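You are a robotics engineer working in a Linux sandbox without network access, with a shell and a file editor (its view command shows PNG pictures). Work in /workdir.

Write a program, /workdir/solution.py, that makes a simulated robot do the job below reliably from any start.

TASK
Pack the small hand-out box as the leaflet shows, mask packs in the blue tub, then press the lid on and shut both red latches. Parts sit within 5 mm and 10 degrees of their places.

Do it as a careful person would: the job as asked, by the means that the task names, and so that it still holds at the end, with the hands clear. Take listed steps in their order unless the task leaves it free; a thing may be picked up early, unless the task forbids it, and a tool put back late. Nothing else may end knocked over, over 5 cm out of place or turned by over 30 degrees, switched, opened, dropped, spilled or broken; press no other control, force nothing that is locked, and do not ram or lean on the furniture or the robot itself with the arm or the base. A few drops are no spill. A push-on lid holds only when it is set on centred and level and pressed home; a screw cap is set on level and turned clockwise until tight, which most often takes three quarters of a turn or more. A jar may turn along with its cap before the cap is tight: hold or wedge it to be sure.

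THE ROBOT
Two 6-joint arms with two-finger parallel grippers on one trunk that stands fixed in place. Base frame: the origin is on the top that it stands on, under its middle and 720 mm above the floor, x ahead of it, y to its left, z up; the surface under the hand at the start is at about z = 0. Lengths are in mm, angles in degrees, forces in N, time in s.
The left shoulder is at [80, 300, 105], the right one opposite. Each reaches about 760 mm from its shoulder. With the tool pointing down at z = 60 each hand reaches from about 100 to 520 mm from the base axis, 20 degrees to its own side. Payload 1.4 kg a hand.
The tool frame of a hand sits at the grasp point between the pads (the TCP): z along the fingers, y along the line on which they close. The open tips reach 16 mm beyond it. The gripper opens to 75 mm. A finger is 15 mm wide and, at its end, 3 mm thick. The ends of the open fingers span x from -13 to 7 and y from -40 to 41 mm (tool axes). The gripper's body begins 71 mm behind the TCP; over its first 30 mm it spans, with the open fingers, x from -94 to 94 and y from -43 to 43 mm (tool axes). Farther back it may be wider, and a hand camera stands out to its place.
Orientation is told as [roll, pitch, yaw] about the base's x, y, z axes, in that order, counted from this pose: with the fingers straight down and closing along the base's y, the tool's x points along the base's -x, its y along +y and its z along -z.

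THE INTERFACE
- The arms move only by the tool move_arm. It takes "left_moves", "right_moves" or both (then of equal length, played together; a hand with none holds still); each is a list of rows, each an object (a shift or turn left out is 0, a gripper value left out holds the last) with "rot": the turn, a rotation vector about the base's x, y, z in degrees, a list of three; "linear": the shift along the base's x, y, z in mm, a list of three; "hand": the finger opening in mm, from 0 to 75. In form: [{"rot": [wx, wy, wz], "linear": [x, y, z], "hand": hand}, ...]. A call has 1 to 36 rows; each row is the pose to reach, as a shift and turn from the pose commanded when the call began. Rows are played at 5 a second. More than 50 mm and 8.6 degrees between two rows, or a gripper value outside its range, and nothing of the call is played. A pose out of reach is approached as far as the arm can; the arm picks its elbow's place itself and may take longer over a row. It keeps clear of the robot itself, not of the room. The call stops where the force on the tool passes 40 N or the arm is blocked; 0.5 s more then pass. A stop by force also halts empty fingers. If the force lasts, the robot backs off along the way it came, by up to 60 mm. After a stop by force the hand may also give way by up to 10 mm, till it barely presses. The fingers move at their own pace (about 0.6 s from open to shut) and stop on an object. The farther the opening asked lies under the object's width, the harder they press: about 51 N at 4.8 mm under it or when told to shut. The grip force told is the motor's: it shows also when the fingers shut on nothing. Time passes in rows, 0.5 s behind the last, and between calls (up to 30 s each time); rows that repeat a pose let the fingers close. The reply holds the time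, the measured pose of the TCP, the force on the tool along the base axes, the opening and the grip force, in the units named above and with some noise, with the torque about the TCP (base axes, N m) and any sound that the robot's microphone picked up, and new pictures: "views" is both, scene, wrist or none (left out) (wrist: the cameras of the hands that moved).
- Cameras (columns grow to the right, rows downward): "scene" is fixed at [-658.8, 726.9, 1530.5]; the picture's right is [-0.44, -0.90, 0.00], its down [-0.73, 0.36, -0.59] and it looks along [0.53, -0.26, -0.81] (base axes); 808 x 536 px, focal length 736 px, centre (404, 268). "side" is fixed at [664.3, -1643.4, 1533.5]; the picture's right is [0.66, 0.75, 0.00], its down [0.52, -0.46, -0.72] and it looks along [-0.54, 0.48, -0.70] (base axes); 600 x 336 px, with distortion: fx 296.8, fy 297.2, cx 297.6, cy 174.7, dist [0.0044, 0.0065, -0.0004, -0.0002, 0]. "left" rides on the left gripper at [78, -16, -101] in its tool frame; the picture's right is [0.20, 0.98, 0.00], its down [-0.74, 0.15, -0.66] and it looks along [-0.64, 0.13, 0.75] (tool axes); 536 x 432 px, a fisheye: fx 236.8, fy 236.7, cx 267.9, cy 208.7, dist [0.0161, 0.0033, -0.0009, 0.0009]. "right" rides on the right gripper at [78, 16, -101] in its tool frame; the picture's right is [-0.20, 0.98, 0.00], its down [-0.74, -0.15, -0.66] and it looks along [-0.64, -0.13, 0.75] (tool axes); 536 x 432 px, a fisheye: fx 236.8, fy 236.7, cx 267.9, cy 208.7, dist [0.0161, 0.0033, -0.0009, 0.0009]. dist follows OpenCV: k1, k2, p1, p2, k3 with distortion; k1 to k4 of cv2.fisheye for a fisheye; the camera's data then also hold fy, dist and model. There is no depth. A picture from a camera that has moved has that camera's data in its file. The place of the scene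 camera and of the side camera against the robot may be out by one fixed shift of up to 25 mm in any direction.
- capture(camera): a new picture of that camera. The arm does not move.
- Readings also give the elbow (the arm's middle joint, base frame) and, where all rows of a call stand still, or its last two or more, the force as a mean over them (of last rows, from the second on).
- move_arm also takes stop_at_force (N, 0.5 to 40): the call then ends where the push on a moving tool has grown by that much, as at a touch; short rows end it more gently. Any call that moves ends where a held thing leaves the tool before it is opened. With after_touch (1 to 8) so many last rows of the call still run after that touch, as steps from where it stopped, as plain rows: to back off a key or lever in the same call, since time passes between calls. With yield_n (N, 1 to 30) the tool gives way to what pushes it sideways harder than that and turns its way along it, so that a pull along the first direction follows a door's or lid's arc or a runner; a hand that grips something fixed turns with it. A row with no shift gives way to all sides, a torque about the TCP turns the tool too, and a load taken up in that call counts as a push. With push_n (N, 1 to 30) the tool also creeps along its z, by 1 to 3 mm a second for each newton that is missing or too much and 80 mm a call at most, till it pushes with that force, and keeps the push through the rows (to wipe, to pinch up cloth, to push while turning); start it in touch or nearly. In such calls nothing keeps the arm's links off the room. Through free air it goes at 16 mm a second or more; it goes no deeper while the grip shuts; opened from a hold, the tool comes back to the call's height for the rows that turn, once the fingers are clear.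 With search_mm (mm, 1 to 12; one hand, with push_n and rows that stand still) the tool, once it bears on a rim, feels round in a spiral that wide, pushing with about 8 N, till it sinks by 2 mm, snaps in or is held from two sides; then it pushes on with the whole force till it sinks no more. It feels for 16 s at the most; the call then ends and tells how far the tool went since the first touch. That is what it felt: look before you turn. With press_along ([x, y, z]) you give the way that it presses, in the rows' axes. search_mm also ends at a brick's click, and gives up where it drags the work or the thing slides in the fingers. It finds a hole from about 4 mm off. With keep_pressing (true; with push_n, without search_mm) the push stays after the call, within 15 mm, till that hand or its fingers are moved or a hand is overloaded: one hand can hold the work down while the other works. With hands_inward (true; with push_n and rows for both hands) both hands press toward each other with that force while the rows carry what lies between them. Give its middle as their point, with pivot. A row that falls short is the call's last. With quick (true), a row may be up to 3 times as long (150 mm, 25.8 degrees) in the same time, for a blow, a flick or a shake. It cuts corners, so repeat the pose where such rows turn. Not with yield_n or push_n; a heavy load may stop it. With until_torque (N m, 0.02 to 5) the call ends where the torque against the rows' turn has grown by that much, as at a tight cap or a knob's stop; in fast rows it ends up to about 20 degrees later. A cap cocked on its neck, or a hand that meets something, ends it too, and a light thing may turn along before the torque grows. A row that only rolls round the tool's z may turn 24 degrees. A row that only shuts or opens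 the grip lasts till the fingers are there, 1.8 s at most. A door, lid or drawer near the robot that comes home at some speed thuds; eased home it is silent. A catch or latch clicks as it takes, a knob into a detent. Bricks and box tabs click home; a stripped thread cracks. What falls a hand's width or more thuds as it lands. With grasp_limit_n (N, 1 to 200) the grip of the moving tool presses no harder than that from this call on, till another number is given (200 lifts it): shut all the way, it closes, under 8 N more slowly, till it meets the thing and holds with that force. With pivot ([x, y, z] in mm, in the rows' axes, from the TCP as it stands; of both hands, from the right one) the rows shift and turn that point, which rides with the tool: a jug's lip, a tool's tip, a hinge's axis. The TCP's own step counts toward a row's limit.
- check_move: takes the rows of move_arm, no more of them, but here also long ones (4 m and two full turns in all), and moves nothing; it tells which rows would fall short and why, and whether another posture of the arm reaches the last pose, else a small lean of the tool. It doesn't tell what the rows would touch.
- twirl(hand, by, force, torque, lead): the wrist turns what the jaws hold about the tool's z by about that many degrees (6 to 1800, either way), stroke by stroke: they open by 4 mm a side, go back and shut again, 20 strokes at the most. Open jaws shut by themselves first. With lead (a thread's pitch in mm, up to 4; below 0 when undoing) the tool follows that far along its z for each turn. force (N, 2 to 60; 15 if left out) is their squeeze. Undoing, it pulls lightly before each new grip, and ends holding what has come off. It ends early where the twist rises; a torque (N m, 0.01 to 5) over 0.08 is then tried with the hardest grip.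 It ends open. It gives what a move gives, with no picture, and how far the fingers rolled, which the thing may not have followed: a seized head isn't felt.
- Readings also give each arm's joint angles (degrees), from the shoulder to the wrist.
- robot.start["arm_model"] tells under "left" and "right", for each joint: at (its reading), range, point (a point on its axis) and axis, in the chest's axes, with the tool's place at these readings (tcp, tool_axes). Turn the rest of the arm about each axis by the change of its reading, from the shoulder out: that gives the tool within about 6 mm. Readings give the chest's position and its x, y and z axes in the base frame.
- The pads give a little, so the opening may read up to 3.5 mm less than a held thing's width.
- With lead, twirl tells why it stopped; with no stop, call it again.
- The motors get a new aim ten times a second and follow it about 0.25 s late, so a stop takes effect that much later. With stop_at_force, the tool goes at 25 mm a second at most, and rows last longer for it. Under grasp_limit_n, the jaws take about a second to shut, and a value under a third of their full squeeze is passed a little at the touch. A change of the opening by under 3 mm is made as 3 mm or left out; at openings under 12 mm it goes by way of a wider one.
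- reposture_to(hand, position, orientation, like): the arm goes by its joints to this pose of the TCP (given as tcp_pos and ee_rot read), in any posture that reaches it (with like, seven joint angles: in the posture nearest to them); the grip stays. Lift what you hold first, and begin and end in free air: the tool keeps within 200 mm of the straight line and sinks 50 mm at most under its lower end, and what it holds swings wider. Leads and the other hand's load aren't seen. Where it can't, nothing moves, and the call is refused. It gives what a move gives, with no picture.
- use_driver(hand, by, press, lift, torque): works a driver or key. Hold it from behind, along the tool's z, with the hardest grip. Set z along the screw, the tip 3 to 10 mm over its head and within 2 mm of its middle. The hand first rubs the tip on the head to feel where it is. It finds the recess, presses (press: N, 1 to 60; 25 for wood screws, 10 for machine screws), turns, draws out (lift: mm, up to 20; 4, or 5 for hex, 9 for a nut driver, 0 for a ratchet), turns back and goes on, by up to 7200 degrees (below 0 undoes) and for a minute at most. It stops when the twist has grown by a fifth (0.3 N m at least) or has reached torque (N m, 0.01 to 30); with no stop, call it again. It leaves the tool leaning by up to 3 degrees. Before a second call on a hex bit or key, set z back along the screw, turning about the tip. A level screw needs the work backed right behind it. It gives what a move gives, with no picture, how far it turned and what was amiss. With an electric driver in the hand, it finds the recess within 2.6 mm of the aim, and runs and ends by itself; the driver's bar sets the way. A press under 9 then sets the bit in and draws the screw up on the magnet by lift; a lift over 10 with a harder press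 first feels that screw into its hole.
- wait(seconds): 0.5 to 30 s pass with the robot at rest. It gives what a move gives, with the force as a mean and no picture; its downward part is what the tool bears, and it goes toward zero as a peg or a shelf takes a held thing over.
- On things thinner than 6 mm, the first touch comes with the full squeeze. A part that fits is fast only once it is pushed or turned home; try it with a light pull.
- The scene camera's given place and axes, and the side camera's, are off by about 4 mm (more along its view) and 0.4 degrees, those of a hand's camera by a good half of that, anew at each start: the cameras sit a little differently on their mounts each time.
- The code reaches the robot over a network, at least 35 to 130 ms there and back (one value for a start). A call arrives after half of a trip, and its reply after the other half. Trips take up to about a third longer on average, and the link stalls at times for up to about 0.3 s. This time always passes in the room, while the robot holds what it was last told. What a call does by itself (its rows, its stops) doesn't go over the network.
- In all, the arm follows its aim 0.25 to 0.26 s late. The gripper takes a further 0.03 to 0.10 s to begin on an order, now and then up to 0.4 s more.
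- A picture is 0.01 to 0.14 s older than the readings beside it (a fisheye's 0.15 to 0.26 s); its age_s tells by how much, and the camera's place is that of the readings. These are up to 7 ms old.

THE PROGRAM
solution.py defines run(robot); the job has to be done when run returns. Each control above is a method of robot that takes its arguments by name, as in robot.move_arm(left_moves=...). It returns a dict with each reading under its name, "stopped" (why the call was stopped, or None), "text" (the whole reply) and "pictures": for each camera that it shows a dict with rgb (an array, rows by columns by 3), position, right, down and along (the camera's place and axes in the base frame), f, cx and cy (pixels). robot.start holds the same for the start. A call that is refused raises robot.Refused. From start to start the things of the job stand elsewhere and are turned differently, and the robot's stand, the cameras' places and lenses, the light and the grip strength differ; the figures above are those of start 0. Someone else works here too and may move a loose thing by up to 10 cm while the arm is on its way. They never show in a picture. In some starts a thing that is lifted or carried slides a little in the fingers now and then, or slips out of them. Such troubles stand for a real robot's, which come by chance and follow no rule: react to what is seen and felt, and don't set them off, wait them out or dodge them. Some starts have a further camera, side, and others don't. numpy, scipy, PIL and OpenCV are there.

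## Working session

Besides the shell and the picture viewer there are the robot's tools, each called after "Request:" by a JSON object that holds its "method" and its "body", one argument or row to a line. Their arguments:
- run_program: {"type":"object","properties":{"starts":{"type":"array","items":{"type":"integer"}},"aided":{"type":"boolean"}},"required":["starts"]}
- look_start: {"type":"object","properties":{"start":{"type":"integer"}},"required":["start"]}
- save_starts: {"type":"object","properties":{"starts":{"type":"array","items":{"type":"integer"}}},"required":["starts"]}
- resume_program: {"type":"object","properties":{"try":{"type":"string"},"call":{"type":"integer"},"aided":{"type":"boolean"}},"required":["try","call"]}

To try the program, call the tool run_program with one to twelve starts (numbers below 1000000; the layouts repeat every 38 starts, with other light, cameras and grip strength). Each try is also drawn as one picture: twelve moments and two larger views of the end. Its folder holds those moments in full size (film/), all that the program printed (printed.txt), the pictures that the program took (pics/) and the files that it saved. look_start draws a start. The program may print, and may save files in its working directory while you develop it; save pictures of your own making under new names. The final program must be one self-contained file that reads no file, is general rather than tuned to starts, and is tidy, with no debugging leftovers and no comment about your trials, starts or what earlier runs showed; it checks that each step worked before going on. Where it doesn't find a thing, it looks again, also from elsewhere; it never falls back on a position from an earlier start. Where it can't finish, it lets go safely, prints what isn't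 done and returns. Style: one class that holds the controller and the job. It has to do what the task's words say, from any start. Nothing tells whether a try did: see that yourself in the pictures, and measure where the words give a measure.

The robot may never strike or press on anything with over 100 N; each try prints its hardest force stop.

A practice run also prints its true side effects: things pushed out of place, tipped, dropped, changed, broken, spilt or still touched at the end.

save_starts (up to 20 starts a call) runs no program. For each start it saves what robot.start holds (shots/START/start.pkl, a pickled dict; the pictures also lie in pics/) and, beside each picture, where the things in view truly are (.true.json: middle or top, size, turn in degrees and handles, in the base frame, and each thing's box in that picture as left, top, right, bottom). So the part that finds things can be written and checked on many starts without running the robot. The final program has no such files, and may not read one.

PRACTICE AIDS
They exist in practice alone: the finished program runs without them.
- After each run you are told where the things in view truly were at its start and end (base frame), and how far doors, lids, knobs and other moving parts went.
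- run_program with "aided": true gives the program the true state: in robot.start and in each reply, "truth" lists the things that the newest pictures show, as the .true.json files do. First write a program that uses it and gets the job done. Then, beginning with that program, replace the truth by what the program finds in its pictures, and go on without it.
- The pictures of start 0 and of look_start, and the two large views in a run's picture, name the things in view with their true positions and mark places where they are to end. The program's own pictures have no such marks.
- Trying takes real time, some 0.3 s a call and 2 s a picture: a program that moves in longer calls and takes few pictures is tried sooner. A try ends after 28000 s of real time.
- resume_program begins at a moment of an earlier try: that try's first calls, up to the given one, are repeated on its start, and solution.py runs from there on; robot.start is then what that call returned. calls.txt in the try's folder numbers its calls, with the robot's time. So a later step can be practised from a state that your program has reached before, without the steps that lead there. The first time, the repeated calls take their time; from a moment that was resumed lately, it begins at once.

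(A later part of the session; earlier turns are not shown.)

Request:
{"method": "run_program", "body": {
  "starts": [62,63,64,65,66,67,68]
}}

```text
start 62: the program ran to its end; ended at 909 s after 314 calls; force stops 0; side effects: none; picture: runs/032_start62/film.png
truly, at the start (base frame, mm): hand-out box middle [277.0, 54.0, 38.0], turned -9.0 degrees; mask tub middle [602.0, 156.0, 22.0], turned -168.0 degrees; face mask pack middle [256.0, 272.0, 28.0], turned 169.0 degrees; pocket wipes pack middle [520.0, -31.0, 28.0], turned -30.0 degrees; pocket gel bottle middle [221.0, -119.0, 33.0], turned -69.0 degrees; face mask pack middle [330.0, 593.0, 28.0], turned -41.0 degrees; pocket wipes pack middle [499.0, -356.0, 28.0], turned 2.0 degrees; pocket gel bottle middle [449.0, -214.0, 33.0], turned -154.0 degrees; face mask pack middle [273.0, 358.0, 28.0], turned 25.0 degrees; pocket wipes pack middle [423.0, -461.0, 28.0], turned 165.0 degrees; pocket gel bottle middle [526.0, -221.0, 33.0], turned -14.0 degrees; face mask pack middle [167.0, 466.0, 28.0], turned -81.0 degrees; pocket wipes pack middle [322.0, -256.0, 28.0], turned 154.0 degrees; pocket gel bottle middle [245.0, -180.0, 33.0], turned -37.0 degrees; face mask pack middle [312.0, 500.0, 28.0], turned 36.0 degrees; pocket wipes pack middle [367.0, -337.0, 28.0], turned -170.0 degrees
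truly, at the end (base frame, mm): hand-out box middle [279.0, 47.0, 38.0], turned -11.0 degrees; mask tub middle [198.0, 61.0, 26.0], turned -10.0 degrees; face mask pack middle [198.0, 62.0, 36.0], turned 170.0 degrees; pocket wipes pack middle [324.0, 108.0, 32.0], turned -10.0 degrees; pocket gel bottle middle [376.0, -6.0, 37.0], turned -125.0 degrees; face mask pack middle [187.0, -7.0, 36.0], turned -10.0 degrees; pocket wipes pack middle [318.0, 74.0, 32.0], turned -11.0 degrees; pocket gel bottle middle [382.0, 28.0, 37.0], turned -88.0 degrees; face mask pack middle [205.0, 94.0, 36.0], turned -10.0 degrees; pocket wipes pack middle [300.0, -28.0, 32.0], turned 169.0 degrees; pocket gel bottle middle [389.0, 61.0, 37.0], turned 52.0 degrees; face mask pack middle [208.0, 129.0, 36.0], turned 169.0 degrees; pocket wipes pack middle [313.0, 40.0, 32.0], turned 170.0 degrees; pocket gel bottle middle [369.0, -39.0, 37.0], turned 2.0 degrees; face mask pack middle [193.0, 28.0, 36.0], turned -10.0 degrees; pocket wipes pack middle [306.0, 6.0, 32.0], turned 170.0 degrees
The box is packed and shut.

start 63: the program ran to its end; ended at 941 s after 314 calls; force stops 0; side effects: none; picture: runs/032_start63/film.png
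truly, at the start (base frame, mm): hand-out box middle [255.0, -111.0, 38.0], turned 177.0 degrees; mask tub middle [544.0, -31.0, 22.0], turned 175.0 degrees; face mask pack middle [427.0, 121.0, 28.0], turned -20.0 degrees; pocket wipes pack middle [488.0, -536.0, 28.0], turned -37.0 degrees; pocket gel bottle middle [534.0, -280.0, 33.0], turned 12.0 degrees; face mask pack middle [189.0, 130.0, 28.0], turned -86.0 degrees; pocket wipes pack middle [399.0, -305.0, 28.0], turned 97.0 degrees; pocket gel bottle middle [128.0, -484.0, 33.0], turned -154.0 degrees; face mask pack middle [275.0, 159.0, 28.0], turned 110.0 degrees; pocket wipes pack middle [495.0, -199.0, 28.0], turned 174.0 degrees; pocket gel bottle middle [468.0, -321.0, 33.0], turned 62.0 degrees; face mask pack middle [243.0, 274.0, 28.0], turned -126.0 degrees; pocket wipes pack middle [365.0, -465.0, 28.0], turned 72.0 degrees; pocket gel bottle middle [466.0, -617.0, 33.0], turned -137.0 degrees; face mask pack middle [162.0, 402.0, 28.0], turned -137.0 degrees; pocket wipes pack middle [231.0, -624.0, 28.0], turned 167.0 degrees
truly, at the end (base frame, mm): hand-out box middle [257.0, -114.0, 38.0], turned 167.0 degrees; mask tub middle [336.0, -133.0, 26.0], turned 166.0 degrees; face mask pack middle [344.0, -99.0, 36.0], turned -14.0 degrees; pocket wipes pack middle [241.0, -42.0, 32.0], turned -13.0 degrees; pocket gel bottle middle [148.0, -125.0, 37.0], turned 19.0 degrees; face mask pack middle [328.0, -167.0, 36.0], turned 166.0 degrees; pocket wipes pack middle [208.0, -174.0, 32.0], turned 167.0 degrees; pocket gel bottle middle [163.0, -59.0, 37.0], turned -2.0 degrees; face mask pack middle [338.0, -133.0, 36.0], turned -13.0 degrees; pocket wipes pack middle [234.0, -75.0, 32.0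], turned 167.0 degrees; pocket gel bottle middle [171.0, -26.0, 37.0], turned 141.0 degrees; face mask pack middle [353.0, -67.0, 36.0], turned 166.0 degrees; pocket wipes pack middle [224.0, -108.0, 32.0], turned 167.0 degrees; pocket gel bottle middle [142.0, -158.0, 37.0], turned -117.0 degrees; face mask pack middle [319.0, -198.0, 36.0], turned 167.0 degrees; pocket wipes pack middle [218.0, -141.0, 32.0], turned 167.0 degrees
The box is packed and shut.

start 64: the program ran to its end; ended at 862 s after 291 calls; force stops 0; side effects: none; picture: runs/032_start64/film.png
truly, at the start (base frame, mm): hand-out box middle [310.0, 71.0, 38.0], turned -103.0 degrees; mask tub middle [566.0, 160.0, 22.0], turned 32.0 degrees; face mask pack middle [382.0, 356.0, 28.0], turned 119.0 degrees; pocket wipes pack middle [196.0, -269.0, 28.0], turned 88.0 degrees; pocket gel bottle middle [322.0, -336.0, 33.0], turned 36.0 degrees; face mask pack middle [237.0, 310.0, 28.0], turned -172.0 degrees; pocket wipes pack middle [250.0, -177.0, 28.0], turned -168.0 degrees; pocket gel bottle middle [488.0, -49.0, 33.0], turned -29.0 degrees; face mask pack middle [176.0, 434.0, 28.0], turned 23.0 degrees; pocket wipes pack middle [331.0, -255.0, 28.0], turned -18.0 degrees; pocket gel bottle middle [539.0, -407.0, 33.0], turned 101.0 degrees; face mask pack middle [463.0, 638.0, 28.0], turned -164.0 degrees; pocket wipes pack middle [450.0, -249.0, 28.0], turned -81.0 degrees; pocket gel bottle middle [500.0, -106.0, 33.0], turned 66.0 degrees; face mask pack middle [369.0, 517.0, 28.0], turned -14.0 degrees; pocket wipes pack middle [298.0, -426.0, 28.0], turned 58.0 degrees
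truly, at the end (base frame, mm): hand-out box middle [307.0, 69.0, 38.0], turned -103.0 degrees; mask tub middle [324.0, 149.0, 26.0], turned 77.0 degrees; face mask pack middle [356.0, 142.0, 36.0], turned 77.0 degrees; pocket wipes pack middle [233.0, 50.0, 32.0], turned 76.0 degrees; pocket gel bottle middle [350.0, -46.0, 37.0], turned 126.0 degrees; face mask pack middle [323.0, 148.0, 36.0], turned 77.0 degrees; pocket wipes pack middle [266.0, 43.0, 32.0], turned -104.0 degrees; pocket gel bottle middle [217.0, -16.0, 37.0], turned 18.0 degrees; face mask pack middle [291.0, 156.0, 36.0], turned -103.0 degrees; pocket wipes pack middle [299.0, 35.0, 32.0], turned 76.0 degrees; pocket gel bottle middle [250.0, -23.0, 37.0], turned -178.0 degrees; face mask pack middle [390.0, 132.0, 36.0], turned 78.0 degrees; pocket wipes pack middle [365.0, 19.0, 32.0], turned 76.0 degrees; pocket gel bottle middle [284.0, -31.0, 37.0], turned 114.0 degrees; face mask pack middle [257.0, 165.0, 36.0], turned -103.0 degrees; pocket wipes pack middle [332.0, 27.0, 32.0], turned 76.0 degrees
The box is packed and shut.

start 65: the program ran to its end; ended at 901 s after 309 calls; force stops 0; side effects: none; picture: runs/032_start65/film.png
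truly, at the start (base frame, mm): hand-out box middle [318.0, 226.0, 38.0], turned -89.0 degrees; mask tub middle [522.0, 267.0, 22.0], turned -5.0 degrees; face mask pack middle [340.0, 436.0, 28.0], turned -3.0 degrees; pocket wipes pack middle [472.0, 10.0, 28.0], turned -87.0 degrees; pocket gel bottle middle [511.0, -84.0, 33.0], turned 23.0 degrees; face mask pack middle [384.0, 675.0, 28.0], turned -148.0 degrees; pocket wipes pack middle [259.0, -54.0, 28.0], turned 40.0 degrees; pocket gel bottle middle [407.0, -224.0, 33.0], turned 59.0 degrees; face mask pack middle [191.0, 686.0, 28.0], turned 158.0 degrees; pocket wipes pack middle [389.0, -129.0, 28.0], turned -34.0 degrees; pocket gel bottle middle [251.0, -160.0, 33.0], turned 25.0 degrees; face mask pack middle [483.0, 435.0, 28.0], turned 11.0 degrees; pocket wipes pack middle [500.0, -313.0, 28.0], turned -77.0 degrees; pocket gel bottle middle [345.0, -44.0, 33.0], turned -147.0 degrees; face mask pack middle [123.0, 488.0, 28.0], turned -97.0 degrees; pocket wipes pack middle [283.0, -294.0, 28.0], turned -113.0 degrees
truly, at the end (base frame, mm): hand-out box middle [318.0, 225.0, 38.0], turned -89.0 degrees; mask tub middle [314.0, 306.0, 26.0], turned 91.0 degrees; face mask pack middle [245.0, 304.0, 36.0], turned -89.0 degrees; pocket wipes pack middle [317.0, 193.0, 32.0], turned -89.0 degrees; pocket gel bottle middle [387.0, 124.0, 37.0], turned 70.0 degrees; face mask pack middle [381.0, 307.0, 36.0], turned 91.0 degrees; pocket wipes pack middle [283.0, 193.0, 32.0], turned 91.0 degrees; pocket gel bottle middle [250.0, 120.0, 37.0], turned 139.0 degrees; face mask pack middle [279.0, 304.0, 36.0], turned -89.0 degrees; pocket wipes pack middle [351.0, 192.0, 32.0], turned -89.0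 degrees; pocket gel bottle middle [352.0, 122.0, 37.0], turned 3.0 degrees; face mask pack middle [347.0, 306.0, 36.0], turned -89.0 degrees; pocket wipes pack middle [385.0, 195.0, 32.0], turned 91.0 degrees; pocket gel bottle middle [284.0, 121.0, 37.0], turned 172.0 degrees; face mask pack middle [313.0, 305.0, 36.0], turned 91.0 degrees; pocket wipes pack middle [251.0, 190.0, 32.0], turned -89.0 degrees
The box is packed and shut.

start 66: the program ran to its end; ended at 890 s after 288 calls; force stops 0; side effects: none; picture: runs/032_start66/film.png
truly, at the start (base frame, mm): hand-out box middle [224.0, 83.0, 38.0], turned 87.0 degrees; mask tub middle [512.0, 179.0, 22.0], turned 14.0 degrees; face mask pack middle [243.0, 356.0, 28.0], turned -74.0 degrees; pocket wipes pack middle [498.0, -126.0, 28.0], turned 93.0 degrees; pocket gel bottle middle [275.0, -139.0, 33.0], turned 172.0 degrees; face mask pack middle [239.0, 432.0, 28.0], turned 0.0 degrees; pocket wipes pack middle [339.0, -391.0, 28.0], turned -114.0 degrees; pocket gel bottle middle [437.0, 28.0, 33.0], turned -170.0 degrees; face mask pack middle [195.0, 576.0, 28.0], turned -14.0 degrees; pocket wipes pack middle [410.0, -333.0, 28.0], turned -98.0 degrees; pocket gel bottle middle [442.0, -146.0, 33.0], turned 41.0 degrees; face mask pack middle [118.0, 421.0, 28.0], turned -56.0 degrees; pocket wipes pack middle [270.0, -246.0, 28.0], turned 167.0 degrees; pocket gel bottle middle [333.0, -182.0, 33.0], turned -96.0 degrees; face mask pack middle [200.0, 660.0, 28.0], turned -159.0 degrees; pocket wipes pack middle [175.0, -338.0, 28.0], turned 42.0 degrees
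truly, at the end (base frame, mm): hand-out box middle [222.0, 84.0, 38.0], turned 87.0 degrees; mask tub middle [216.0, 2.0, 26.0], turned -93.0 degrees; face mask pack middle [147.0, 6.0, 36.0], turned 87.0 degrees; pocket wipes pack middle [291.0, 112.0, 32.0], turned 87.0 degrees; pocket gel bottle middle [296.0, 185.0, 37.0], turned -120.0 degrees; face mask pack middle [284.0, -2.0, 36.0], turned -94.0 degrees; pocket wipes pack middle [223.0, 117.0, 32.0], turned -94.0 degrees; pocket gel bottle middle [261.0, 186.0, 37.0], turned -141.0 degrees; face mask pack middle [250.0, -1.0, 36.0], turned -93.0 degrees; pocket wipes pack middle [256.0, 114.0, 32.0], turned -93.0 degrees; pocket gel bottle middle [158.0, 191.0, 37.0], turned 111.0 degrees; face mask pack middle [215.0, 0.0, 36.0], turned 87.0 degrees; pocket wipes pack middle [189.0, 118.0, 32.0], turned -93.0 degrees; pocket gel bottle middle [193.0, 189.0, 37.0], turned -55.0 degrees; face mask pack middle [182.0, 3.0, 36.0], turned 87.0 degrees; pocket wipes pack middle [155.0, 120.0, 32.0], turned 87.0 degrees
The box is packed and shut.

start 67: the program ran to its end; ended at 914 s after 305 calls; force stops 0; side effects: none; picture: runs/032_start67/film.png
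truly, at the start (base frame, mm): hand-out box middle [260.0, 90.0, 38.0], turned 92.0 degrees; mask tub middle [537.0, 124.0, 22.0], turned 41.0 degrees; face mask pack middle [337.0, 308.0, 28.0], turned -161.0 degrees; pocket wipes pack middle [249.0, -438.0, 28.0], turned 7.0 degrees; pocket gel bottle middle [449.0, -104.0, 33.0], turned -111.0 degrees; face mask pack middle [329.0, 368.0, 28.0], turned -11.0 degrees; pocket wipes pack middle [380.0, -159.0, 28.0], turned 65.0 degrees; pocket gel bottle middle [447.0, -232.0, 33.0], turned 139.0 degrees; face mask pack middle [250.0, 445.0, 28.0], turned 15.0 degrees; pocket wipes pack middle [369.0, -362.0, 28.0], turned -32.0 degrees; pocket gel bottle middle [524.0, -303.0, 33.0], turned 140.0 degrees; face mask pack middle [258.0, 530.0, 28.0], turned 16.0 degrees; pocket wipes pack middle [179.0, -149.0, 28.0], turned -49.0 degrees; pocket gel bottle middle [260.0, -158.0, 33.0], turned -27.0 degrees; face mask pack middle [334.0, 631.0, 28.0], turned 141.0 degrees; pocket wipes pack middle [169.0, -340.0, 28.0], turned -113.0 degrees
truly, at the end (base frame, mm): hand-out box middle [261.0, 85.0, 38.0], turned 93.0 degrees; mask tub middle [264.0, 4.0, 26.0], turned 94.0 degrees; face mask pack middle [229.0, 0.0, 36.0], turned 94.0 degrees; pocket wipes pack middle [191.0, 113.0, 32.0], turned 92.0 degrees; pocket gel bottle middle [187.0, 183.0, 37.0], turned -45.0 degrees; face mask pack middle [263.0, 5.0, 36.0], turned -86.0 degrees; pocket wipes pack middle [293.0, 118.0, 32.0], turned 94.0 degrees; pocket gel bottle middle [255.0, 189.0, 37.0], turned -159.0 degrees; face mask pack middle [297.0, 6.0, 36.0], turned -86.0 degrees; pocket wipes pack middle [259.0, 116.0, 32.0], turned 93.0 degrees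; pocket gel bottle middle [324.0, 193.0, 37.0], turned -136.0 degrees; face mask pack middle [195.0, 1.0, 36.0], turned -86.0 degrees; pocket wipes pack middle [225.0, 115.0, 32.0], turned -87.0 degrees; pocket gel bottle middle [290.0, 189.0, 37.0], turned -52.0 degrees; face mask pack middle [331.0, 10.0, 36.0], turned -86.0 degrees; pocket wipes pack middle [327.0, 120.0, 32.0], turned -87.0 degrees
The box is packed and shut.

start 68: the program ran to its end; ended at 1038 s after 323 calls; force stops 0; side effects: none; picture: runs/032_start68/film.png
truly, at the start (base frame, mm): hand-out box middle [286.0, 101.0, 38.0], turned -89.0 degrees; mask tub middle [527.0, 132.0, 22.0], turned 28.0 degrees; face mask pack middle [388.0, 320.0, 28.0], turned 170.0 degrees; pocket wipes pack middle [507.0, -113.0, 28.0], turned 84.0 degrees; pocket gel bottle middle [509.0, -233.0, 33.0], turned 169.0 degrees; face mask pack middle [326.0, 382.0, 28.0], turned 5.0 degrees; pocket wipes pack middle [408.0, -136.0, 28.0], turned -93.0 degrees; pocket gel bottle middle [145.0, -110.0, 33.0], turned 150.0 degrees; face mask pack middle [245.0, 337.0, 28.0], turned -7.0 degrees; pocket wipes pack middle [516.0, -408.0, 28.0], turned 40.0 degrees; pocket gel bottle middle [415.0, -258.0, 33.0], turned -65.0 degrees; face mask pack middle [181.0, 500.0, 28.0], turned 57.0 degrees; pocket wipes pack middle [311.0, -316.0, 28.0], turned 10.0 degrees; pocket gel bottle middle [456.0, -309.0, 33.0], turned 165.0 degrees; face mask pack middle [350.0, 575.0, 28.0], turned 41.0 degrees; pocket wipes pack middle [267.0, -464.0, 28.0], turned 31.0 degrees
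truly, at the end (base frame, mm): hand-out box middle [284.0, 98.0, 38.0], turned -88.0 degrees; mask tub middle [279.0, 178.0, 26.0], turned 92.0 degrees; face mask pack middle [312.0, 179.0, 36.0], turned 92.0 degrees; pocket wipes pack middle [352.0, 65.0, 32.0], turned 91.0 degrees; pocket gel bottle middle [320.0, -3.0, 37.0], turned -115.0 degrees; face mask pack middle [279.0, 176.0, 36.0], turned -88.0 degrees; pocket wipes pack middle [284.0, 63.0, 32.0], turned -89.0 degrees; pocket gel bottle middle [252.0, -6.0, 37.0], turned 132.0 degrees; face mask pack middle [210.0, 176.0, 36.0], turned -88.0 degrees; pocket wipes pack middle [318.0, 68.0, 32.0], turned 92.0 degrees; pocket gel bottle middle [219.0, -6.0, 37.0], turned 13.0 degrees; face mask pack middle [244.0, 176.0, 36.0], turned -88.0 degrees; pocket wipes pack middle [250.0, 62.0, 32.0], turned 92.0 degrees; pocket gel bottle middle [286.0, -3.0, 37.0], turned -104.0 degrees; face mask pack middle [346.0, 180.0, 36.0], turned -88.0 degrees; pocket wipes pack middle [216.0, 61.0, 32.0], turned 92.0 degrees
The box is packed and shut.
```

```bash
cd /workdir; ls runs/032_start62; for s in 62 63 64 65 66 67 68; do echo "== $s"; grep -E "survey" runs/032_start$s/notes.txt | cut -c1-30; grep -E "SLID|SLIP|NOT SEEN|lid at|latch|swung|LOST|SETBACK|FOUND|room|drag|False" runs/032_start$s/notes.txt | cut -c1-120; done
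```

```text
calls.txt
ck
film
film.png
log.pkl
look
notes.txt
pics
printed.txt
snap
solution.py
== 62
19 66 survey 850 ('box', [281.
84 279 look [ 0.   0.1  0.  -0.   0.  -0. ] bo0.86/123 ma0.27/16 LOST
185 562    in hand [-0.3 -0.1  3.7  0.1 -0.2 -0. ] 18.4 SLID
233 689 ==== lid left 5.6 lean 24 at [ 0.  0. 31.] [598.6 455.4] -> [518.6 455.4   2.6] drag
242 718 dragged [-1.6 -0.2 -1.  -0.   0.2 -0.1]
255 759    lid at 0 [-1.   0.8  1.7  0.2 -0.1 -0.3]
261 769 ==== room left 6.6 [  0.   0.   0.  -0.   0. -60.]
268 791 dragged [ 0.4 -1.  -0.  -0.3  0.3 -0.2]
270 795 ==== latch left [222.4 203.2]
271 802 latch -3.5 [-1.   1.5  0. ] 1.0
277 816    swung 37.3 [ 0.3 -0.4 -1.8] [-1.   2.4 -2.5]
279 823 latch 78.5 [-0.5  0.   0. ] 1.0
286 837 latch 89.0 [ 0.  -0.5  0. ] 0.9
286 837 ==== latch right [ 347.6 -105.8]
288 846 latch -12.0 [-0.5 -1.5  0. ] 1.0
294 859    swung 39.8 [ 3.2  1.4 -3. ] [ 5.8 -2.9 -0.5]
296 865 latch 78.5 [-0.5 -0.5  0. ] 0.9
303 878 latch 88.5 [ 0. -1.  0.] 1.0
303 878 ==== room right 2.2 [-5.7 -1.1  0.3  0.2  0.1 59.6]
310 898 dragged [-2.9 -5.4 -0.4 -0.4  0.6 -0.6]
== 63
19 67 survey 650 ('box', [259.
50 183    in hand [ 0.2  0.1 -4.4  0.1  0.4 -0. ] 17.1 SLID
93 310 rests [-135.7   96.7   -8.1] 33.0 False ([26], 1.0, 38)
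251 781    lid at 0 [-0.1  0.3  0.8 -0.1  0.1 -0.2]
256 790 ==== room right 7.2 [ 25.  30.   0.  -0.   0. -45.]
264 816 dragged [-0.6 -0.5 -0.5  0.   0.1  0.5]
266 820 ==== latch left [176.1  35.9]
269 831 latch -11.5 [-0.5  2.5  0. ] 1.0
275 845    swung 38.6 [ 2.7  0.8 -3.4] [-0.9  4.5 -4.5]
277 850 latch 82.0 [0.5 0.  0. ] 0.9
284 864 latch 90.5 [-0.5  0.5 -0. ] 0.9
284 864 ==== latch right [ 393.5 -208.7]
287 875 latch -13.0 [-2.   0.   0.2] 1.0
293 889    swung 37.0 [ 1.3 -0.3 -2.7] [ 6.3 -4.6 -3.1]
295 895 latch 80.5 [-0.   1.5  0. ] 0.9
303 910 latch 89.0 [-0.5 -0.5  0. ] 0.9
303 910 ==== room left 4.1 [-18.5 -31.9   1.1  -0.1   0.2  34.7]
311 932 dragged [-0.6 -0.3 -0.8  0.2  0.2 -0.1]
== 64
19 67 survey 855 ('box', [312.
26 107    in hand [ 2.6 -1.5  2.7  1.7 -0.2 -0. ] 2.6 SLID
122 393    in hand [-5.6  0.7  2.5 -0.8 -6.4 -0.3] 20.5 SLID
249 765    lid at 0 [-0.6 -0.2  0.9 -0.1 -0.  -0.1]
254 773 ==== latch left [352.3 231.2]
255 779 latch -13.0 [-4.  -1.   0.2] 1.0
261 793    swung 39.8 [ 1.8  0.6 -3.4] [ 1.3  2.9 -4.6]
263 799 latch 80.5 [-0.5  1.   0. ] 1.0
271 814 latch 91.0 [0.  0.5 0. ] 1.0
271 814 ==== latch right [273.  -89.4]
273 823 latch -12.0 [ 0.   0.  -0.2] 0.9
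279 836    swung 39.9 [ 1.2 -0.1 -3.2] [-1.5 -4.  -3.5]
281 842 latch 80.0 [0.  0.5 0. ] 0.9
290 859 latch 88.0 [0. 0. 0.] 1.0
== 65
19 66 survey 945 ('box', [324.
166 518 rests [-129.  -165.6   -3.9] 2.0 False ([11], 0.63, 53)
225 684 look [-0.   0.   0.1 -0.   0.   0. ] bo0.72/217 wi0.20/15 bo*0.83/35 LOST
246 738 ==== lid left 6.7 lean 24 at [ 0.  0. 31.] [586.5 638.7] -> [456.5 588.7   1.4] drag
255 767 dragged [ 1.2  1.6  0.8  0.4 -0.4 -0.1]
267 806    lid at 0 [-0.3 -0.2  1.4 -0.3  0.1  0.3]
272 814 ==== latch left [320.8 383.4]
274 821 latch -14.0 [-1.5  0.   0.2] 1.0
280 835    swung 36.0 [ 3.3 -2.3 -2.1] [ 0.8  5.3 -2.3]
282 840 latch 80.0 [0.  1.5 0. ] 0.9
292 858 latch 92.0 [-0.5  0.5 -0. ] 0.9
292 858 ==== latch right [327.6  58.6]
294 866 latch -7.0 [-1.   0.5  0.5] 1.0
300 880    swung 38.6 [ 3.2  0.8 -4.5] [-1.3 -3.  -3.8]
302 885 latch 78.5 [-0.5  0.   0. ] 0.9
308 897 latch 86.0 [0. 0. 0.] 1.0
== 66
19 68 survey 905 ('box', [229.
121 407    in hand [ 1.1  0.1  5.5 -0.1  0.  -0.1] 20.3 SLID
248 787    lid at 0 [-0.6  0.1  1.9 -0.2 -0.   0.3]
253 796 ==== latch left [235.6 243.3]
254 804 latch -8.0 [-2.  -0.   0.2] 1.0
260 818    swung 37.3 [ 2.6 -1.9 -2. ] [ 1.5  5.2 -1.2]
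262 826 latch 80.5 [-0.5 -4.5  0. ] 0.9
269 840 latch 88.0 [ 0.5 -2.   0.2] 1.0
269 840 ==== latch right [222.2 -85.9]
271 850 latch -13.0 [-1. -4.  0.] 0.9
277 864    swung 39.9 [ 2.2  0.2 -3.4] [-3.4 -3.1 -3.9]
279 870 latch 79.5 [ 0.  -1.5  0. ] 0.9
287 886 latch 90.0 [-0. -2. -0.] 1.0
== 67
19 67 survey 855 ('box', [266.
30 117    in hand [ 1.9 -1.7 -7.2  2.5  1.  -0.5] 3.8 SLID
38 135    in hand [ 3.8  2.3 14.9 -2.5  4.1  0.7] 2.6 SLID
259 799 look [ 0. -0. -0. -0. -0. -0.] li*0.60/539 ma0.15/15 LOST
264 819    lid at 0 [ 0.3 -0.2  2.4 -0.3 -0.  -0.1]
269 828 ==== latch left [261.1 244.3]
270 834 latch -13.0 [-2.  -2.5  0.2] 1.0
276 848    swung 39.9 [ 2.1 -1.7 -3.9] [ 2.8  5.1 -5.1]
278 854 latch 79.0 [-0.5 -0.5  0. ] 0.9
287 870 latch 89.5 [0.5 0.  0. ] 1.0
287 870 ==== latch right [279.6 -84.2]
289 878 latch -12.5 [-2.  -1.   0.5] 1.0
295 892    swung 39.9 [ 2.1 -0.  -3.6] [ 1.  -2.8 -4.9]
297 897 latch 80.0 [ 0.  -1.5  0. ] 0.9
304 911 latch 89.5 [ 0. -1. -0.] 1.0
== 68
19 68 survey 845 ('box', [288.
21 93 look [-0.1 -0.1  0.   0.  -0.   0. ] bo0.93/195 tu0.25/134 li0.36/15 LOST
38 FOUND tub [505.6  79.9  22. ] [-0.0, 0.0, 1.0] 27 []
40 198 look [ 0. -0. -0.  0.  0. -0.] bo0.80/209 wi0.26/25 bo0.55/41 tu0.96/154 LOST
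59 FOUND wipes [ 409.2 -137.8   28. ] [0.0, -0.0, 1.0] -93 []
197 686 look [ 0.  -0.1 -0.1  0.  -0.  -0. ] bo0.89/182 wi0.23/14 LOST
257 863 ==== lid left 5.5 lean 24 at [ 0.  0. 31.] [614.  461.4] -> [534.  411.4   2.1] drag
266 892 dragged [-1.1 -0.6 -1.  -0.  -0.2 -0.2]
280 937    lid at 0 [-0.4 -0.5  1.8 -0.3 -0.  -0.2]
287 949 ==== latch left [286.9 258.5]
288 955 latch -11.0 [-2.5  0.   0. ] 0.9
294 970    swung 39.8 [ 1.4 -0.8 -2.8] [ 1.7  5.2 -3.1]
296 976 latch 79.5 [-0.5  1.5  0. ] 0.9
304 991 latch 88.0 [-0.5 -0.5  0. ] 1.0
304 991 ==== latch right [298.  -70.4]
306 998 latch -13.0 [-2.   0.   0.5] 1.0
312 1013    swung 39.9 [ 2.9  0.8 -4.1] [ 3.7 -2.5 -1.4]
314 1018 latch 79.5 [ 0.  -0.5  0. ] 0.9
322 1034 latch 88.0 [0. 0. 0.] 0.9
```

Request:
{"method": "run_program", "body": {
  "starts": [69,70,71,72,73,74,75]
}}

```text
start 69: the program ran to its end; ended at 891 s after 294 calls; force stops 0; side effects: none; picture: runs/033_start69/film.png
truly, at the start (base frame, mm): hand-out box middle [233.0, 59.0, 38.0], turned 85.0 degrees; mask tub middle [605.0, 182.0, 22.0], turned 128.0 degrees; face mask pack middle [395.0, 357.0, 28.0], turned -12.0 degrees; pocket wipes pack middle [356.0, -359.0, 28.0], turned -79.0 degrees; pocket gel bottle middle [407.0, 17.0, 33.0], turned -161.0 degrees; face mask pack middle [251.0, 283.0, 28.0], turned -8.0 degrees; pocket wipes pack middle [439.0, -288.0, 28.0], turned 72.0 degrees; pocket gel bottle middle [232.0, -307.0, 33.0], turned 39.0 degrees; face mask pack middle [229.0, 370.0, 28.0], turned 83.0 degrees; pocket wipes pack middle [530.0, -342.0, 28.0], turned -74.0 degrees; pocket gel bottle middle [396.0, -38.0, 33.0], turned -9.0 degrees; face mask pack middle [369.0, 433.0, 28.0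], turned 170.0 degrees; pocket wipes pack middle [438.0, -445.0, 28.0], turned 59.0 degrees; pocket gel bottle middle [471.0, -4.0, 33.0], turned -50.0 degrees; face mask pack middle [276.0, 549.0, 28.0], turned -19.0 degrees; pocket wipes pack middle [387.0, -190.0, 28.0], turned 1.0 degrees
truly, at the end (base frame, mm): hand-out box middle [232.0, 58.0, 38.0], turned 85.0 degrees; mask tub middle [223.0, -24.0, 26.0], turned 85.0 degrees; face mask pack middle [188.0, -21.0, 36.0], turned -95.0 degrees; pocket wipes pack middle [234.0, 90.0, 32.0], turned 85.0 degrees; pocket gel bottle middle [174.0, 166.0, 37.0], turned 144.0 degrees; face mask pack middle [289.0, -31.0, 36.0], turned -95.0 degrees; pocket wipes pack middle [268.0, 86.0, 32.0], turned 85.0 degrees; pocket gel bottle middle [309.0, 155.0, 37.0], turned 164.0 degrees; face mask pack middle [255.0, -28.0, 36.0], turned -95.0 degrees; pocket wipes pack middle [302.0, 83.0, 32.0], turned 85.0 degrees; pocket gel bottle middle [208.0, 163.0, 37.0], turned -58.0 degrees; face mask pack middle [221.0, -25.0, 36.0], turned 85.0 degrees; pocket wipes pack middle [168.0, 96.0, 32.0], turned 83.0 degrees; pocket gel bottle middle [275.0, 158.0, 37.0], turned -25.0 degrees; face mask pack middle [155.0, -17.0, 36.0], turned -95.0 degrees; pocket wipes pack middle [201.0, 92.0, 32.0], turned 84.0 degrees
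The box is packed and shut.

start 70: the program ran to its end; ended at 502 s after 155 calls; force stops 0; side effects: none; picture: runs/033_start70/film.png
truly, at the start (base frame, mm): hand-out box middle [255.0, 134.0, 38.0], turned 87.0 degrees; mask tub middle [549.0, 328.0, 22.0], turned 21.0 degrees; face mask pack middle [164.0, 336.0, 28.0], turned 0.0 degrees; pocket wipes pack middle [466.0, -91.0, 28.0], turned -74.0 degrees; pocket gel bottle middle [416.0, -294.0, 33.0], turned -131.0 degrees; face mask pack middle [133.0, 431.0, 28.0], turned 153.0 degrees; pocket wipes pack middle [262.0, -74.0, 28.0], turned 3.0 degrees; pocket gel bottle middle [553.0, 143.0, 33.0], turned -27.0 degrees; face mask pack middle [204.0, 542.0, 28.0], turned -35.0 degrees; pocket wipes pack middle [132.0, -108.0, 28.0], turned 25.0 degrees; pocket gel bottle middle [449.0, -193.0, 33.0], turned -29.0 degrees; face mask pack middle [306.0, 400.0, 28.0], turned -14.0 degrees; pocket wipes pack middle [349.0, -380.0, 28.0], turned 61.0 degrees; pocket gel bottle middle [317.0, -128.0, 33.0], turned -89.0 degrees; face mask pack middle [186.0, 685.0, 28.0], turned -88.0 degrees; pocket wipes pack middle [344.0, -214.0, 28.0], turned 87.0 degrees
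truly, at the end (base frame, mm): hand-out box middle [255.0, 134.0, 38.0], turned 87.0 degrees; mask tub middle [250.0, 54.0, 26.0], turned -93.0 degrees; face mask pack middle [164.0, 333.0, 28.0], turned 0.0 degrees; pocket wipes pack middle [466.0, -91.0, 28.0], turned -74.0 degrees; pocket gel bottle middle [416.0, -294.0, 33.0], turned -131.0 degrees; face mask pack middle [181.0, 58.0, 36.0], turned 88.0 degrees; pocket wipes pack middle [262.0, -74.0, 28.0], turned 3.0 degrees; pocket gel bottle middle [553.0, 143.0, 33.0], turned -27.0 degrees; face mask pack middle [283.0, 51.0, 36.0], turned 87.0 degrees; pocket wipes pack middle [132.0, -108.0, 28.0], turned 25.0 degrees; pocket gel bottle middle [449.0, -193.0, 33.0], turned -29.0 degrees; face mask pack middle [215.0, 55.0, 36.0], turned -92.0 degrees; pocket wipes pack middle [349.0, -380.0, 28.0], turned 61.0 degrees; pocket gel bottle middle [317.0, -128.0, 33.0], turned -89.0 degrees; face mask pack middle [249.0, 53.0, 36.0], turned 88.0 degrees; pocket wipes pack middle [344.0, -214.0, 28.0], turned 87.0 degrees
Setback: the left arm is hindered
Setback: the right arm is hindered
Setback: the left arm is hindered
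Not done: mask, wipes, wipes, wipes, wipes, wipes, bottle, bottle, bottle, bottle, bottle, lid, latch, latch

start 71: the program ran to its end; ended at 1230 s after 395 calls; force stops 0; side effects: none; picture: runs/033_start71/film.png
truly, at the start (base frame, mm): hand-out box middle [332.0, 191.0, 38.0], turned -92.0 degrees; mask tub middle [623.0, 301.0, 22.0], turned -87.0 degrees; face mask pack middle [428.0, 486.0, 28.0], turned -127.0 degrees; pocket wipes pack middle [336.0, -28.0, 28.0], turned -6.0 degrees; pocket gel bottle middle [444.0, -72.0, 33.0], turned -65.0 degrees; face mask pack middle [250.0, 529.0, 28.0], turned 163.0 degrees; pocket wipes pack middle [394.0, -133.0, 28.0], turned 163.0 degrees; pocket gel bottle middle [641.0, 70.0, 33.0], turned 179.0 degrees; face mask pack middle [508.0, 396.0, 28.0], turned -175.0 degrees; pocket wipes pack middle [213.0, -284.0, 28.0], turned 22.0 degrees; pocket gel bottle middle [230.0, -41.0, 33.0], turned 42.0 degrees; face mask pack middle [375.0, 681.0, 28.0], turned -72.0 degrees; pocket wipes pack middle [156.0, -112.0, 28.0], turned -158.0 degrees; pocket gel bottle middle [517.0, -125.0, 33.0], turned 127.0 degrees; face mask pack middle [183.0, 646.0, 28.0], turned 2.0 degrees; pocket wipes pack middle [413.0, -310.0, 28.0], turned -15.0 degrees
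truly, at the end (base frame, mm): hand-out box middle [333.0, 194.0, 38.0], turned -92.0 degrees; mask tub middle [333.0, 274.0, 26.0], turned -92.0 degrees; face mask pack middle [365.0, 271.0, 36.0], turned 88.0 degrees; pocket wipes pack middle [399.0, 160.0, 32.0], turned 88.0 degrees; pocket gel bottle middle [261.0, 94.0, 37.0], turned -2.0 degrees; face mask pack middle [298.0, 274.0, 36.0], turned 88.0 degrees; pocket wipes pack middle [331.0, 159.0, 32.0], turned -91.0 degrees; pocket gel bottle middle [398.0, 88.0, 37.0], turned 122.0 degrees; face mask pack middle [399.0, 270.0, 36.0], turned 88.0 degrees; pocket wipes pack middle [365.0, 161.0, 32.0], turned 88.0 degrees; face mask pack middle [264.0, 276.0, 36.0], turned 88.0 degrees; pocket wipes pack middle [297.0, 164.0, 32.0], turned -92.0 degrees; face mask pack middle [333.0, 272.0, 36.0], turned -92.0 degrees; pocket wipes pack middle [265.0, 162.0, 32.0], turned 89.0 degrees; hand-out box lid middle [333.0, 194.0, 88.0], turned -92.0 degrees; left red latch middle [338.0, 352.0, 75.0], turned to -0.0 degrees (shut 0.0, open 100.0)
truly, parts that move: left red latch turns from 0 (shut) to 100 (open) degrees: -0 at the start, -0 to -0 on the way, -0 at the end
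Setback: a wipes slipped out of the fingers
Setback: a wipes would not go in
Setback: a lid slipped out of the fingers
The box is packed and shut.

start 72: the program ran to its end; ended at 984 s after 324 calls; force stops 0; side effects: none; picture: runs/033_start72/film.png
truly, at the start (base frame, mm): hand-out box middle [259.0, -59.0, 38.0], turned -176.0 degrees; mask tub middle [587.0, 96.0, 22.0], turned -97.0 degrees; face mask pack middle [380.0, 203.0, 28.0], turned -78.0 degrees; pocket wipes pack middle [341.0, -257.0, 28.0], turned 5.0 degrees; pocket gel bottle middle [518.0, -47.0, 33.0], turned 44.0 degrees; face mask pack middle [420.0, 113.0, 28.0], turned 5.0 degrees; pocket wipes pack middle [489.0, -226.0, 28.0], turned 94.0 degrees; pocket gel bottle middle [507.0, -379.0, 33.0], turned 57.0 degrees; face mask pack middle [205.0, 128.0, 28.0], turned 32.0 degrees; pocket wipes pack middle [262.0, -340.0, 28.0], turned 0.0 degrees; pocket gel bottle middle [604.0, -75.0, 33.0], turned 141.0 degrees; face mask pack middle [232.0, 307.0, 28.0], turned -26.0 degrees; pocket wipes pack middle [340.0, -461.0, 28.0], turned -30.0 degrees; pocket gel bottle middle [440.0, -472.0, 33.0], turned -65.0 degrees; face mask pack middle [385.0, 514.0, 28.0], turned 0.0 degrees; pocket wipes pack middle [224.0, -245.0, 28.0], turned -93.0 degrees
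truly, at the end (base frame, mm): hand-out box middle [259.0, -62.0, 38.0], turned -177.0 degrees; mask tub middle [341.0, -56.0, 26.0], turned 4.0 degrees; face mask pack middle [336.0, 13.0, 36.0], turned 4.0 degrees; pocket wipes pack middle [228.0, -99.0, 32.0], turned 3.0 degrees; pocket gel bottle middle [156.0, -103.0, 37.0], turned 105.0 degrees; face mask pack middle [337.0, -21.0, 36.0], turned 4.0 degrees; pocket wipes pack middle [220.0, 3.0, 32.0], turned 4.0 degrees; pocket gel bottle middle [151.0, -1.0, 37.0], turned 168.0 degrees; face mask pack middle [344.0, -90.0, 36.0], turned 5.0 degrees; pocket wipes pack middle [226.0, -65.0, 32.0], turned 3.0 degrees; pocket gel bottle middle [158.0, -137.0, 37.0], turned -142.0 degrees; face mask pack middle [346.0, -124.0, 36.0], turned -176.0 degrees; pocket wipes pack middle [223.0, -31.0, 32.0], turned 3.0 degrees; pocket gel bottle middle [153.0, -35.0, 37.0], turned 60.0 degrees; face mask pack middle [342.0, -56.0, 36.0], turned 4.0 degrees; pocket wipes pack middle [232.0, -133.0, 32.0], turned -177.0 degrees
The box is packed and shut.

start 73: the program ran to its end; ended at 995 s after 325 calls; force stops 0; side effects: none; picture: runs/033_start73/film.png
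truly, at the start (base frame, mm): hand-out box middle [290.0, 155.0, 38.0], turned 179.0 degrees; mask tub middle [583.0, 213.0, 22.0], turned 10.0 degrees; face mask pack middle [234.0, 424.0, 28.0], turned -36.0 degrees; pocket wipes pack middle [239.0, 1.0, 28.0], turned -7.0 degrees; pocket gel bottle middle [251.0, -181.0, 33.0], turned -86.0 degrees; face mask pack middle [375.0, 416.0, 28.0], turned 157.0 degrees; pocket wipes pack middle [294.0, -370.0, 28.0], turned 5.0 degrees; pocket gel bottle middle [292.0, -127.0, 33.0], turned 74.0 degrees; face mask pack middle [194.0, 768.0, 28.0], turned 103.0 degrees; pocket wipes pack middle [483.0, -236.0, 28.0], turned 125.0 degrees; pocket gel bottle middle [399.0, -275.0, 33.0], turned 33.0 degrees; face mask pack middle [132.0, 604.0, 28.0], turned -23.0 degrees; pocket wipes pack middle [337.0, -194.0, 28.0], turned -3.0 degrees; pocket gel bottle middle [457.0, -125.0, 33.0], turned 139.0 degrees; face mask pack middle [285.0, 746.0, 28.0], turned -10.0 degrees; pocket wipes pack middle [310.0, -279.0, 28.0], turned 131.0 degrees
truly, at the end (base frame, mm): hand-out box middle [293.0, 151.0, 38.0], turned 178.0 degrees; mask tub middle [373.0, 150.0, 26.0], turned -2.0 degrees; face mask pack middle [374.0, 151.0, 36.0], turned -1.0 degrees; pocket wipes pack middle [263.0, 186.0, 32.0], turned -2.0 degrees; pocket gel bottle middle [190.0, 155.0, 37.0], turned -22.0 degrees; face mask pack middle [375.0, 184.0, 36.0], turned 179.0 degrees; pocket wipes pack middle [256.0, 118.0, 32.0], turned -2.0 degrees; pocket gel bottle middle [191.0, 188.0, 37.0], turned 132.0 degrees; face mask pack middle [370.0, 83.0, 36.0], turned -2.0 degrees; pocket wipes pack middle [264.0, 221.0, 32.0], turned -2.0 degrees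; pocket gel bottle middle [188.0, 121.0, 37.0], turned 123.0 degrees; face mask pack middle [372.0, 116.0, 36.0], turned 178.0 degrees; pocket wipes pack middle [258.0, 152.0, 32.0], turned -2.0 degrees; pocket gel bottle middle [187.0, 86.0, 37.0], turned 107.0 degrees; face mask pack middle [374.0, 218.0, 36.0], turned -2.0 degrees; pocket wipes pack middle [255.0, 84.0, 32.0], turned 177.0 degrees
The box is packed and shut.

start 74: the program ran to its end; ended at 909 s after 308 calls; force stops 0; side effects: none; picture: runs/033_start74/film.png
truly, at the start (base frame, mm): hand-out box middle [333.0, -1.0, 38.0], turned -87.0 degrees; mask tub middle [617.0, 83.0, 22.0], turned 91.0 degrees; face mask pack middle [183.0, 248.0, 28.0], turned -70.0 degrees; pocket wipes pack middle [510.0, -371.0, 28.0], turned 57.0 degrees; pocket gel bottle middle [393.0, -367.0, 33.0], turned -169.0 degrees; face mask pack middle [338.0, 269.0, 28.0], turned 177.0 degrees; pocket wipes pack middle [517.0, -154.0, 28.0], turned -150.0 degrees; pocket gel bottle middle [309.0, -346.0, 33.0], turned -132.0 degrees; face mask pack middle [398.0, 488.0, 28.0], turned -94.0 degrees; pocket wipes pack middle [398.0, -241.0, 28.0], turned 125.0 degrees; pocket gel bottle middle [531.0, -229.0, 33.0], turned -95.0 degrees; face mask pack middle [320.0, 370.0, 28.0], turned 11.0 degrees; pocket wipes pack middle [225.0, -278.0, 28.0], turned -15.0 degrees; pocket gel bottle middle [351.0, -435.0, 33.0], turned -86.0 degrees; face mask pack middle [192.0, 496.0, 28.0], turned 75.0 degrees; pocket wipes pack middle [155.0, -485.0, 28.0], turned 149.0 degrees
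truly, at the end (base frame, mm): hand-out box middle [331.0, 0.0, 38.0], turned -87.0 degrees; mask tub middle [326.0, 80.0, 26.0], turned 93.0 degrees; face mask pack middle [394.0, 85.0, 36.0], turned -87.0 degrees; pocket wipes pack middle [401.0, -31.0, 32.0], turned 93.0 degrees; pocket gel bottle middle [371.0, -101.0, 37.0], turned -149.0 degrees; face mask pack middle [325.0, 79.0, 36.0], turned 93.0 degrees; pocket wipes pack middle [367.0, -29.0, 32.0], turned -86.0 degrees; pocket gel bottle middle [269.0, -106.0, 37.0], turned -24.0 degrees; face mask pack middle [257.0, 75.0, 36.0], turned 93.0 degrees; pocket wipes pack middle [332.0, -32.0, 32.0], turned -86.0 degrees; pocket gel bottle middle [405.0, -97.0, 37.0], turned -5.0 degrees; face mask pack middle [293.0, 76.0, 36.0], turned -87.0 degrees; pocket wipes pack middle [264.0, -36.0, 32.0], turned 94.0 degrees; pocket gel bottle middle [337.0, -104.0, 37.0], turned -52.0 degrees; face mask pack middle [359.0, 81.0, 36.0], turned -87.0 degrees; pocket wipes pack middle [298.0, -33.0, 32.0], turned -86.0 degrees
The box is packed and shut.

start 75: the program ran to its end; ended at 931 s after 302 calls; force stops 0; side effects: none; picture: runs/033_start75/film.png
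truly, at the start (base frame, mm): hand-out box middle [271.0, 20.0, 38.0], turned 81.0 degrees; mask tub middle [497.0, 31.0, 22.0], turned -1.0 degrees; face mask pack middle [476.0, 222.0, 28.0], turned -11.0 degrees; pocket wipes pack middle [227.0, -218.0, 28.0], turned -21.0 degrees; pocket gel bottle middle [408.0, -284.0, 33.0], turned -9.0 degrees; face mask pack middle [274.0, 265.0, 28.0], turned 101.0 degrees; pocket wipes pack middle [262.0, -500.0, 28.0], turned -152.0 degrees; pocket gel bottle middle [486.0, -115.0, 33.0], turned 135.0 degrees; face mask pack middle [195.0, 536.0, 28.0], turned -170.0 degrees; pocket wipes pack middle [470.0, -434.0, 28.0], turned 77.0 degrees; pocket gel bottle middle [365.0, -218.0, 33.0], turned -4.0 degrees; face mask pack middle [365.0, 367.0, 28.0], turned -23.0 degrees; pocket wipes pack middle [333.0, -323.0, 28.0], turned 56.0 degrees; pocket gel bottle middle [508.0, -194.0, 33.0], turned -90.0 degrees; face mask pack middle [194.0, 278.0, 28.0], turned 85.0 degrees; pocket wipes pack middle [223.0, -339.0, 28.0], turned 180.0 degrees
truly, at the end (base frame, mm): hand-out box middle [269.0, 21.0, 38.0], turned 80.0 degrees; mask tub middle [255.0, -58.0, 26.0], turned -99.0 degrees; face mask pack middle [287.0, -65.0, 36.0], turned -99.0 degrees; pocket wipes pack middle [240.0, 57.0, 32.0], turned 81.0 degrees; pocket gel bottle middle [219.0, 133.0, 37.0], turned 75.0 degrees; face mask pack middle [187.0, -47.0, 36.0], turned 81.0 degrees; pocket wipes pack middle [307.0, 46.0, 32.0], turned -100.0 degrees; pocket gel bottle middle [353.0, 111.0, 37.0], turned -158.0 degrees; face mask pack middle [255.0, -59.0, 36.0], turned 81.0 degrees; pocket wipes pack middle [207.0, 63.0, 32.0], turned -100.0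 degrees; pocket gel bottle middle [253.0, 127.0, 37.0], turned 64.0 degrees; face mask pack middle [221.0, -53.0, 36.0], turned -99.0 degrees; pocket wipes pack middle [273.0, 52.0, 32.0], turned 80.0 degrees; pocket gel bottle middle [319.0, 115.0, 37.0], turned -23.0 degrees; face mask pack middle [321.0, -68.0, 36.0], turned 81.0 degrees; pocket wipes pack middle [341.0, 40.0, 32.0], turned -99.0 degrees
The box is packed and shut.
```

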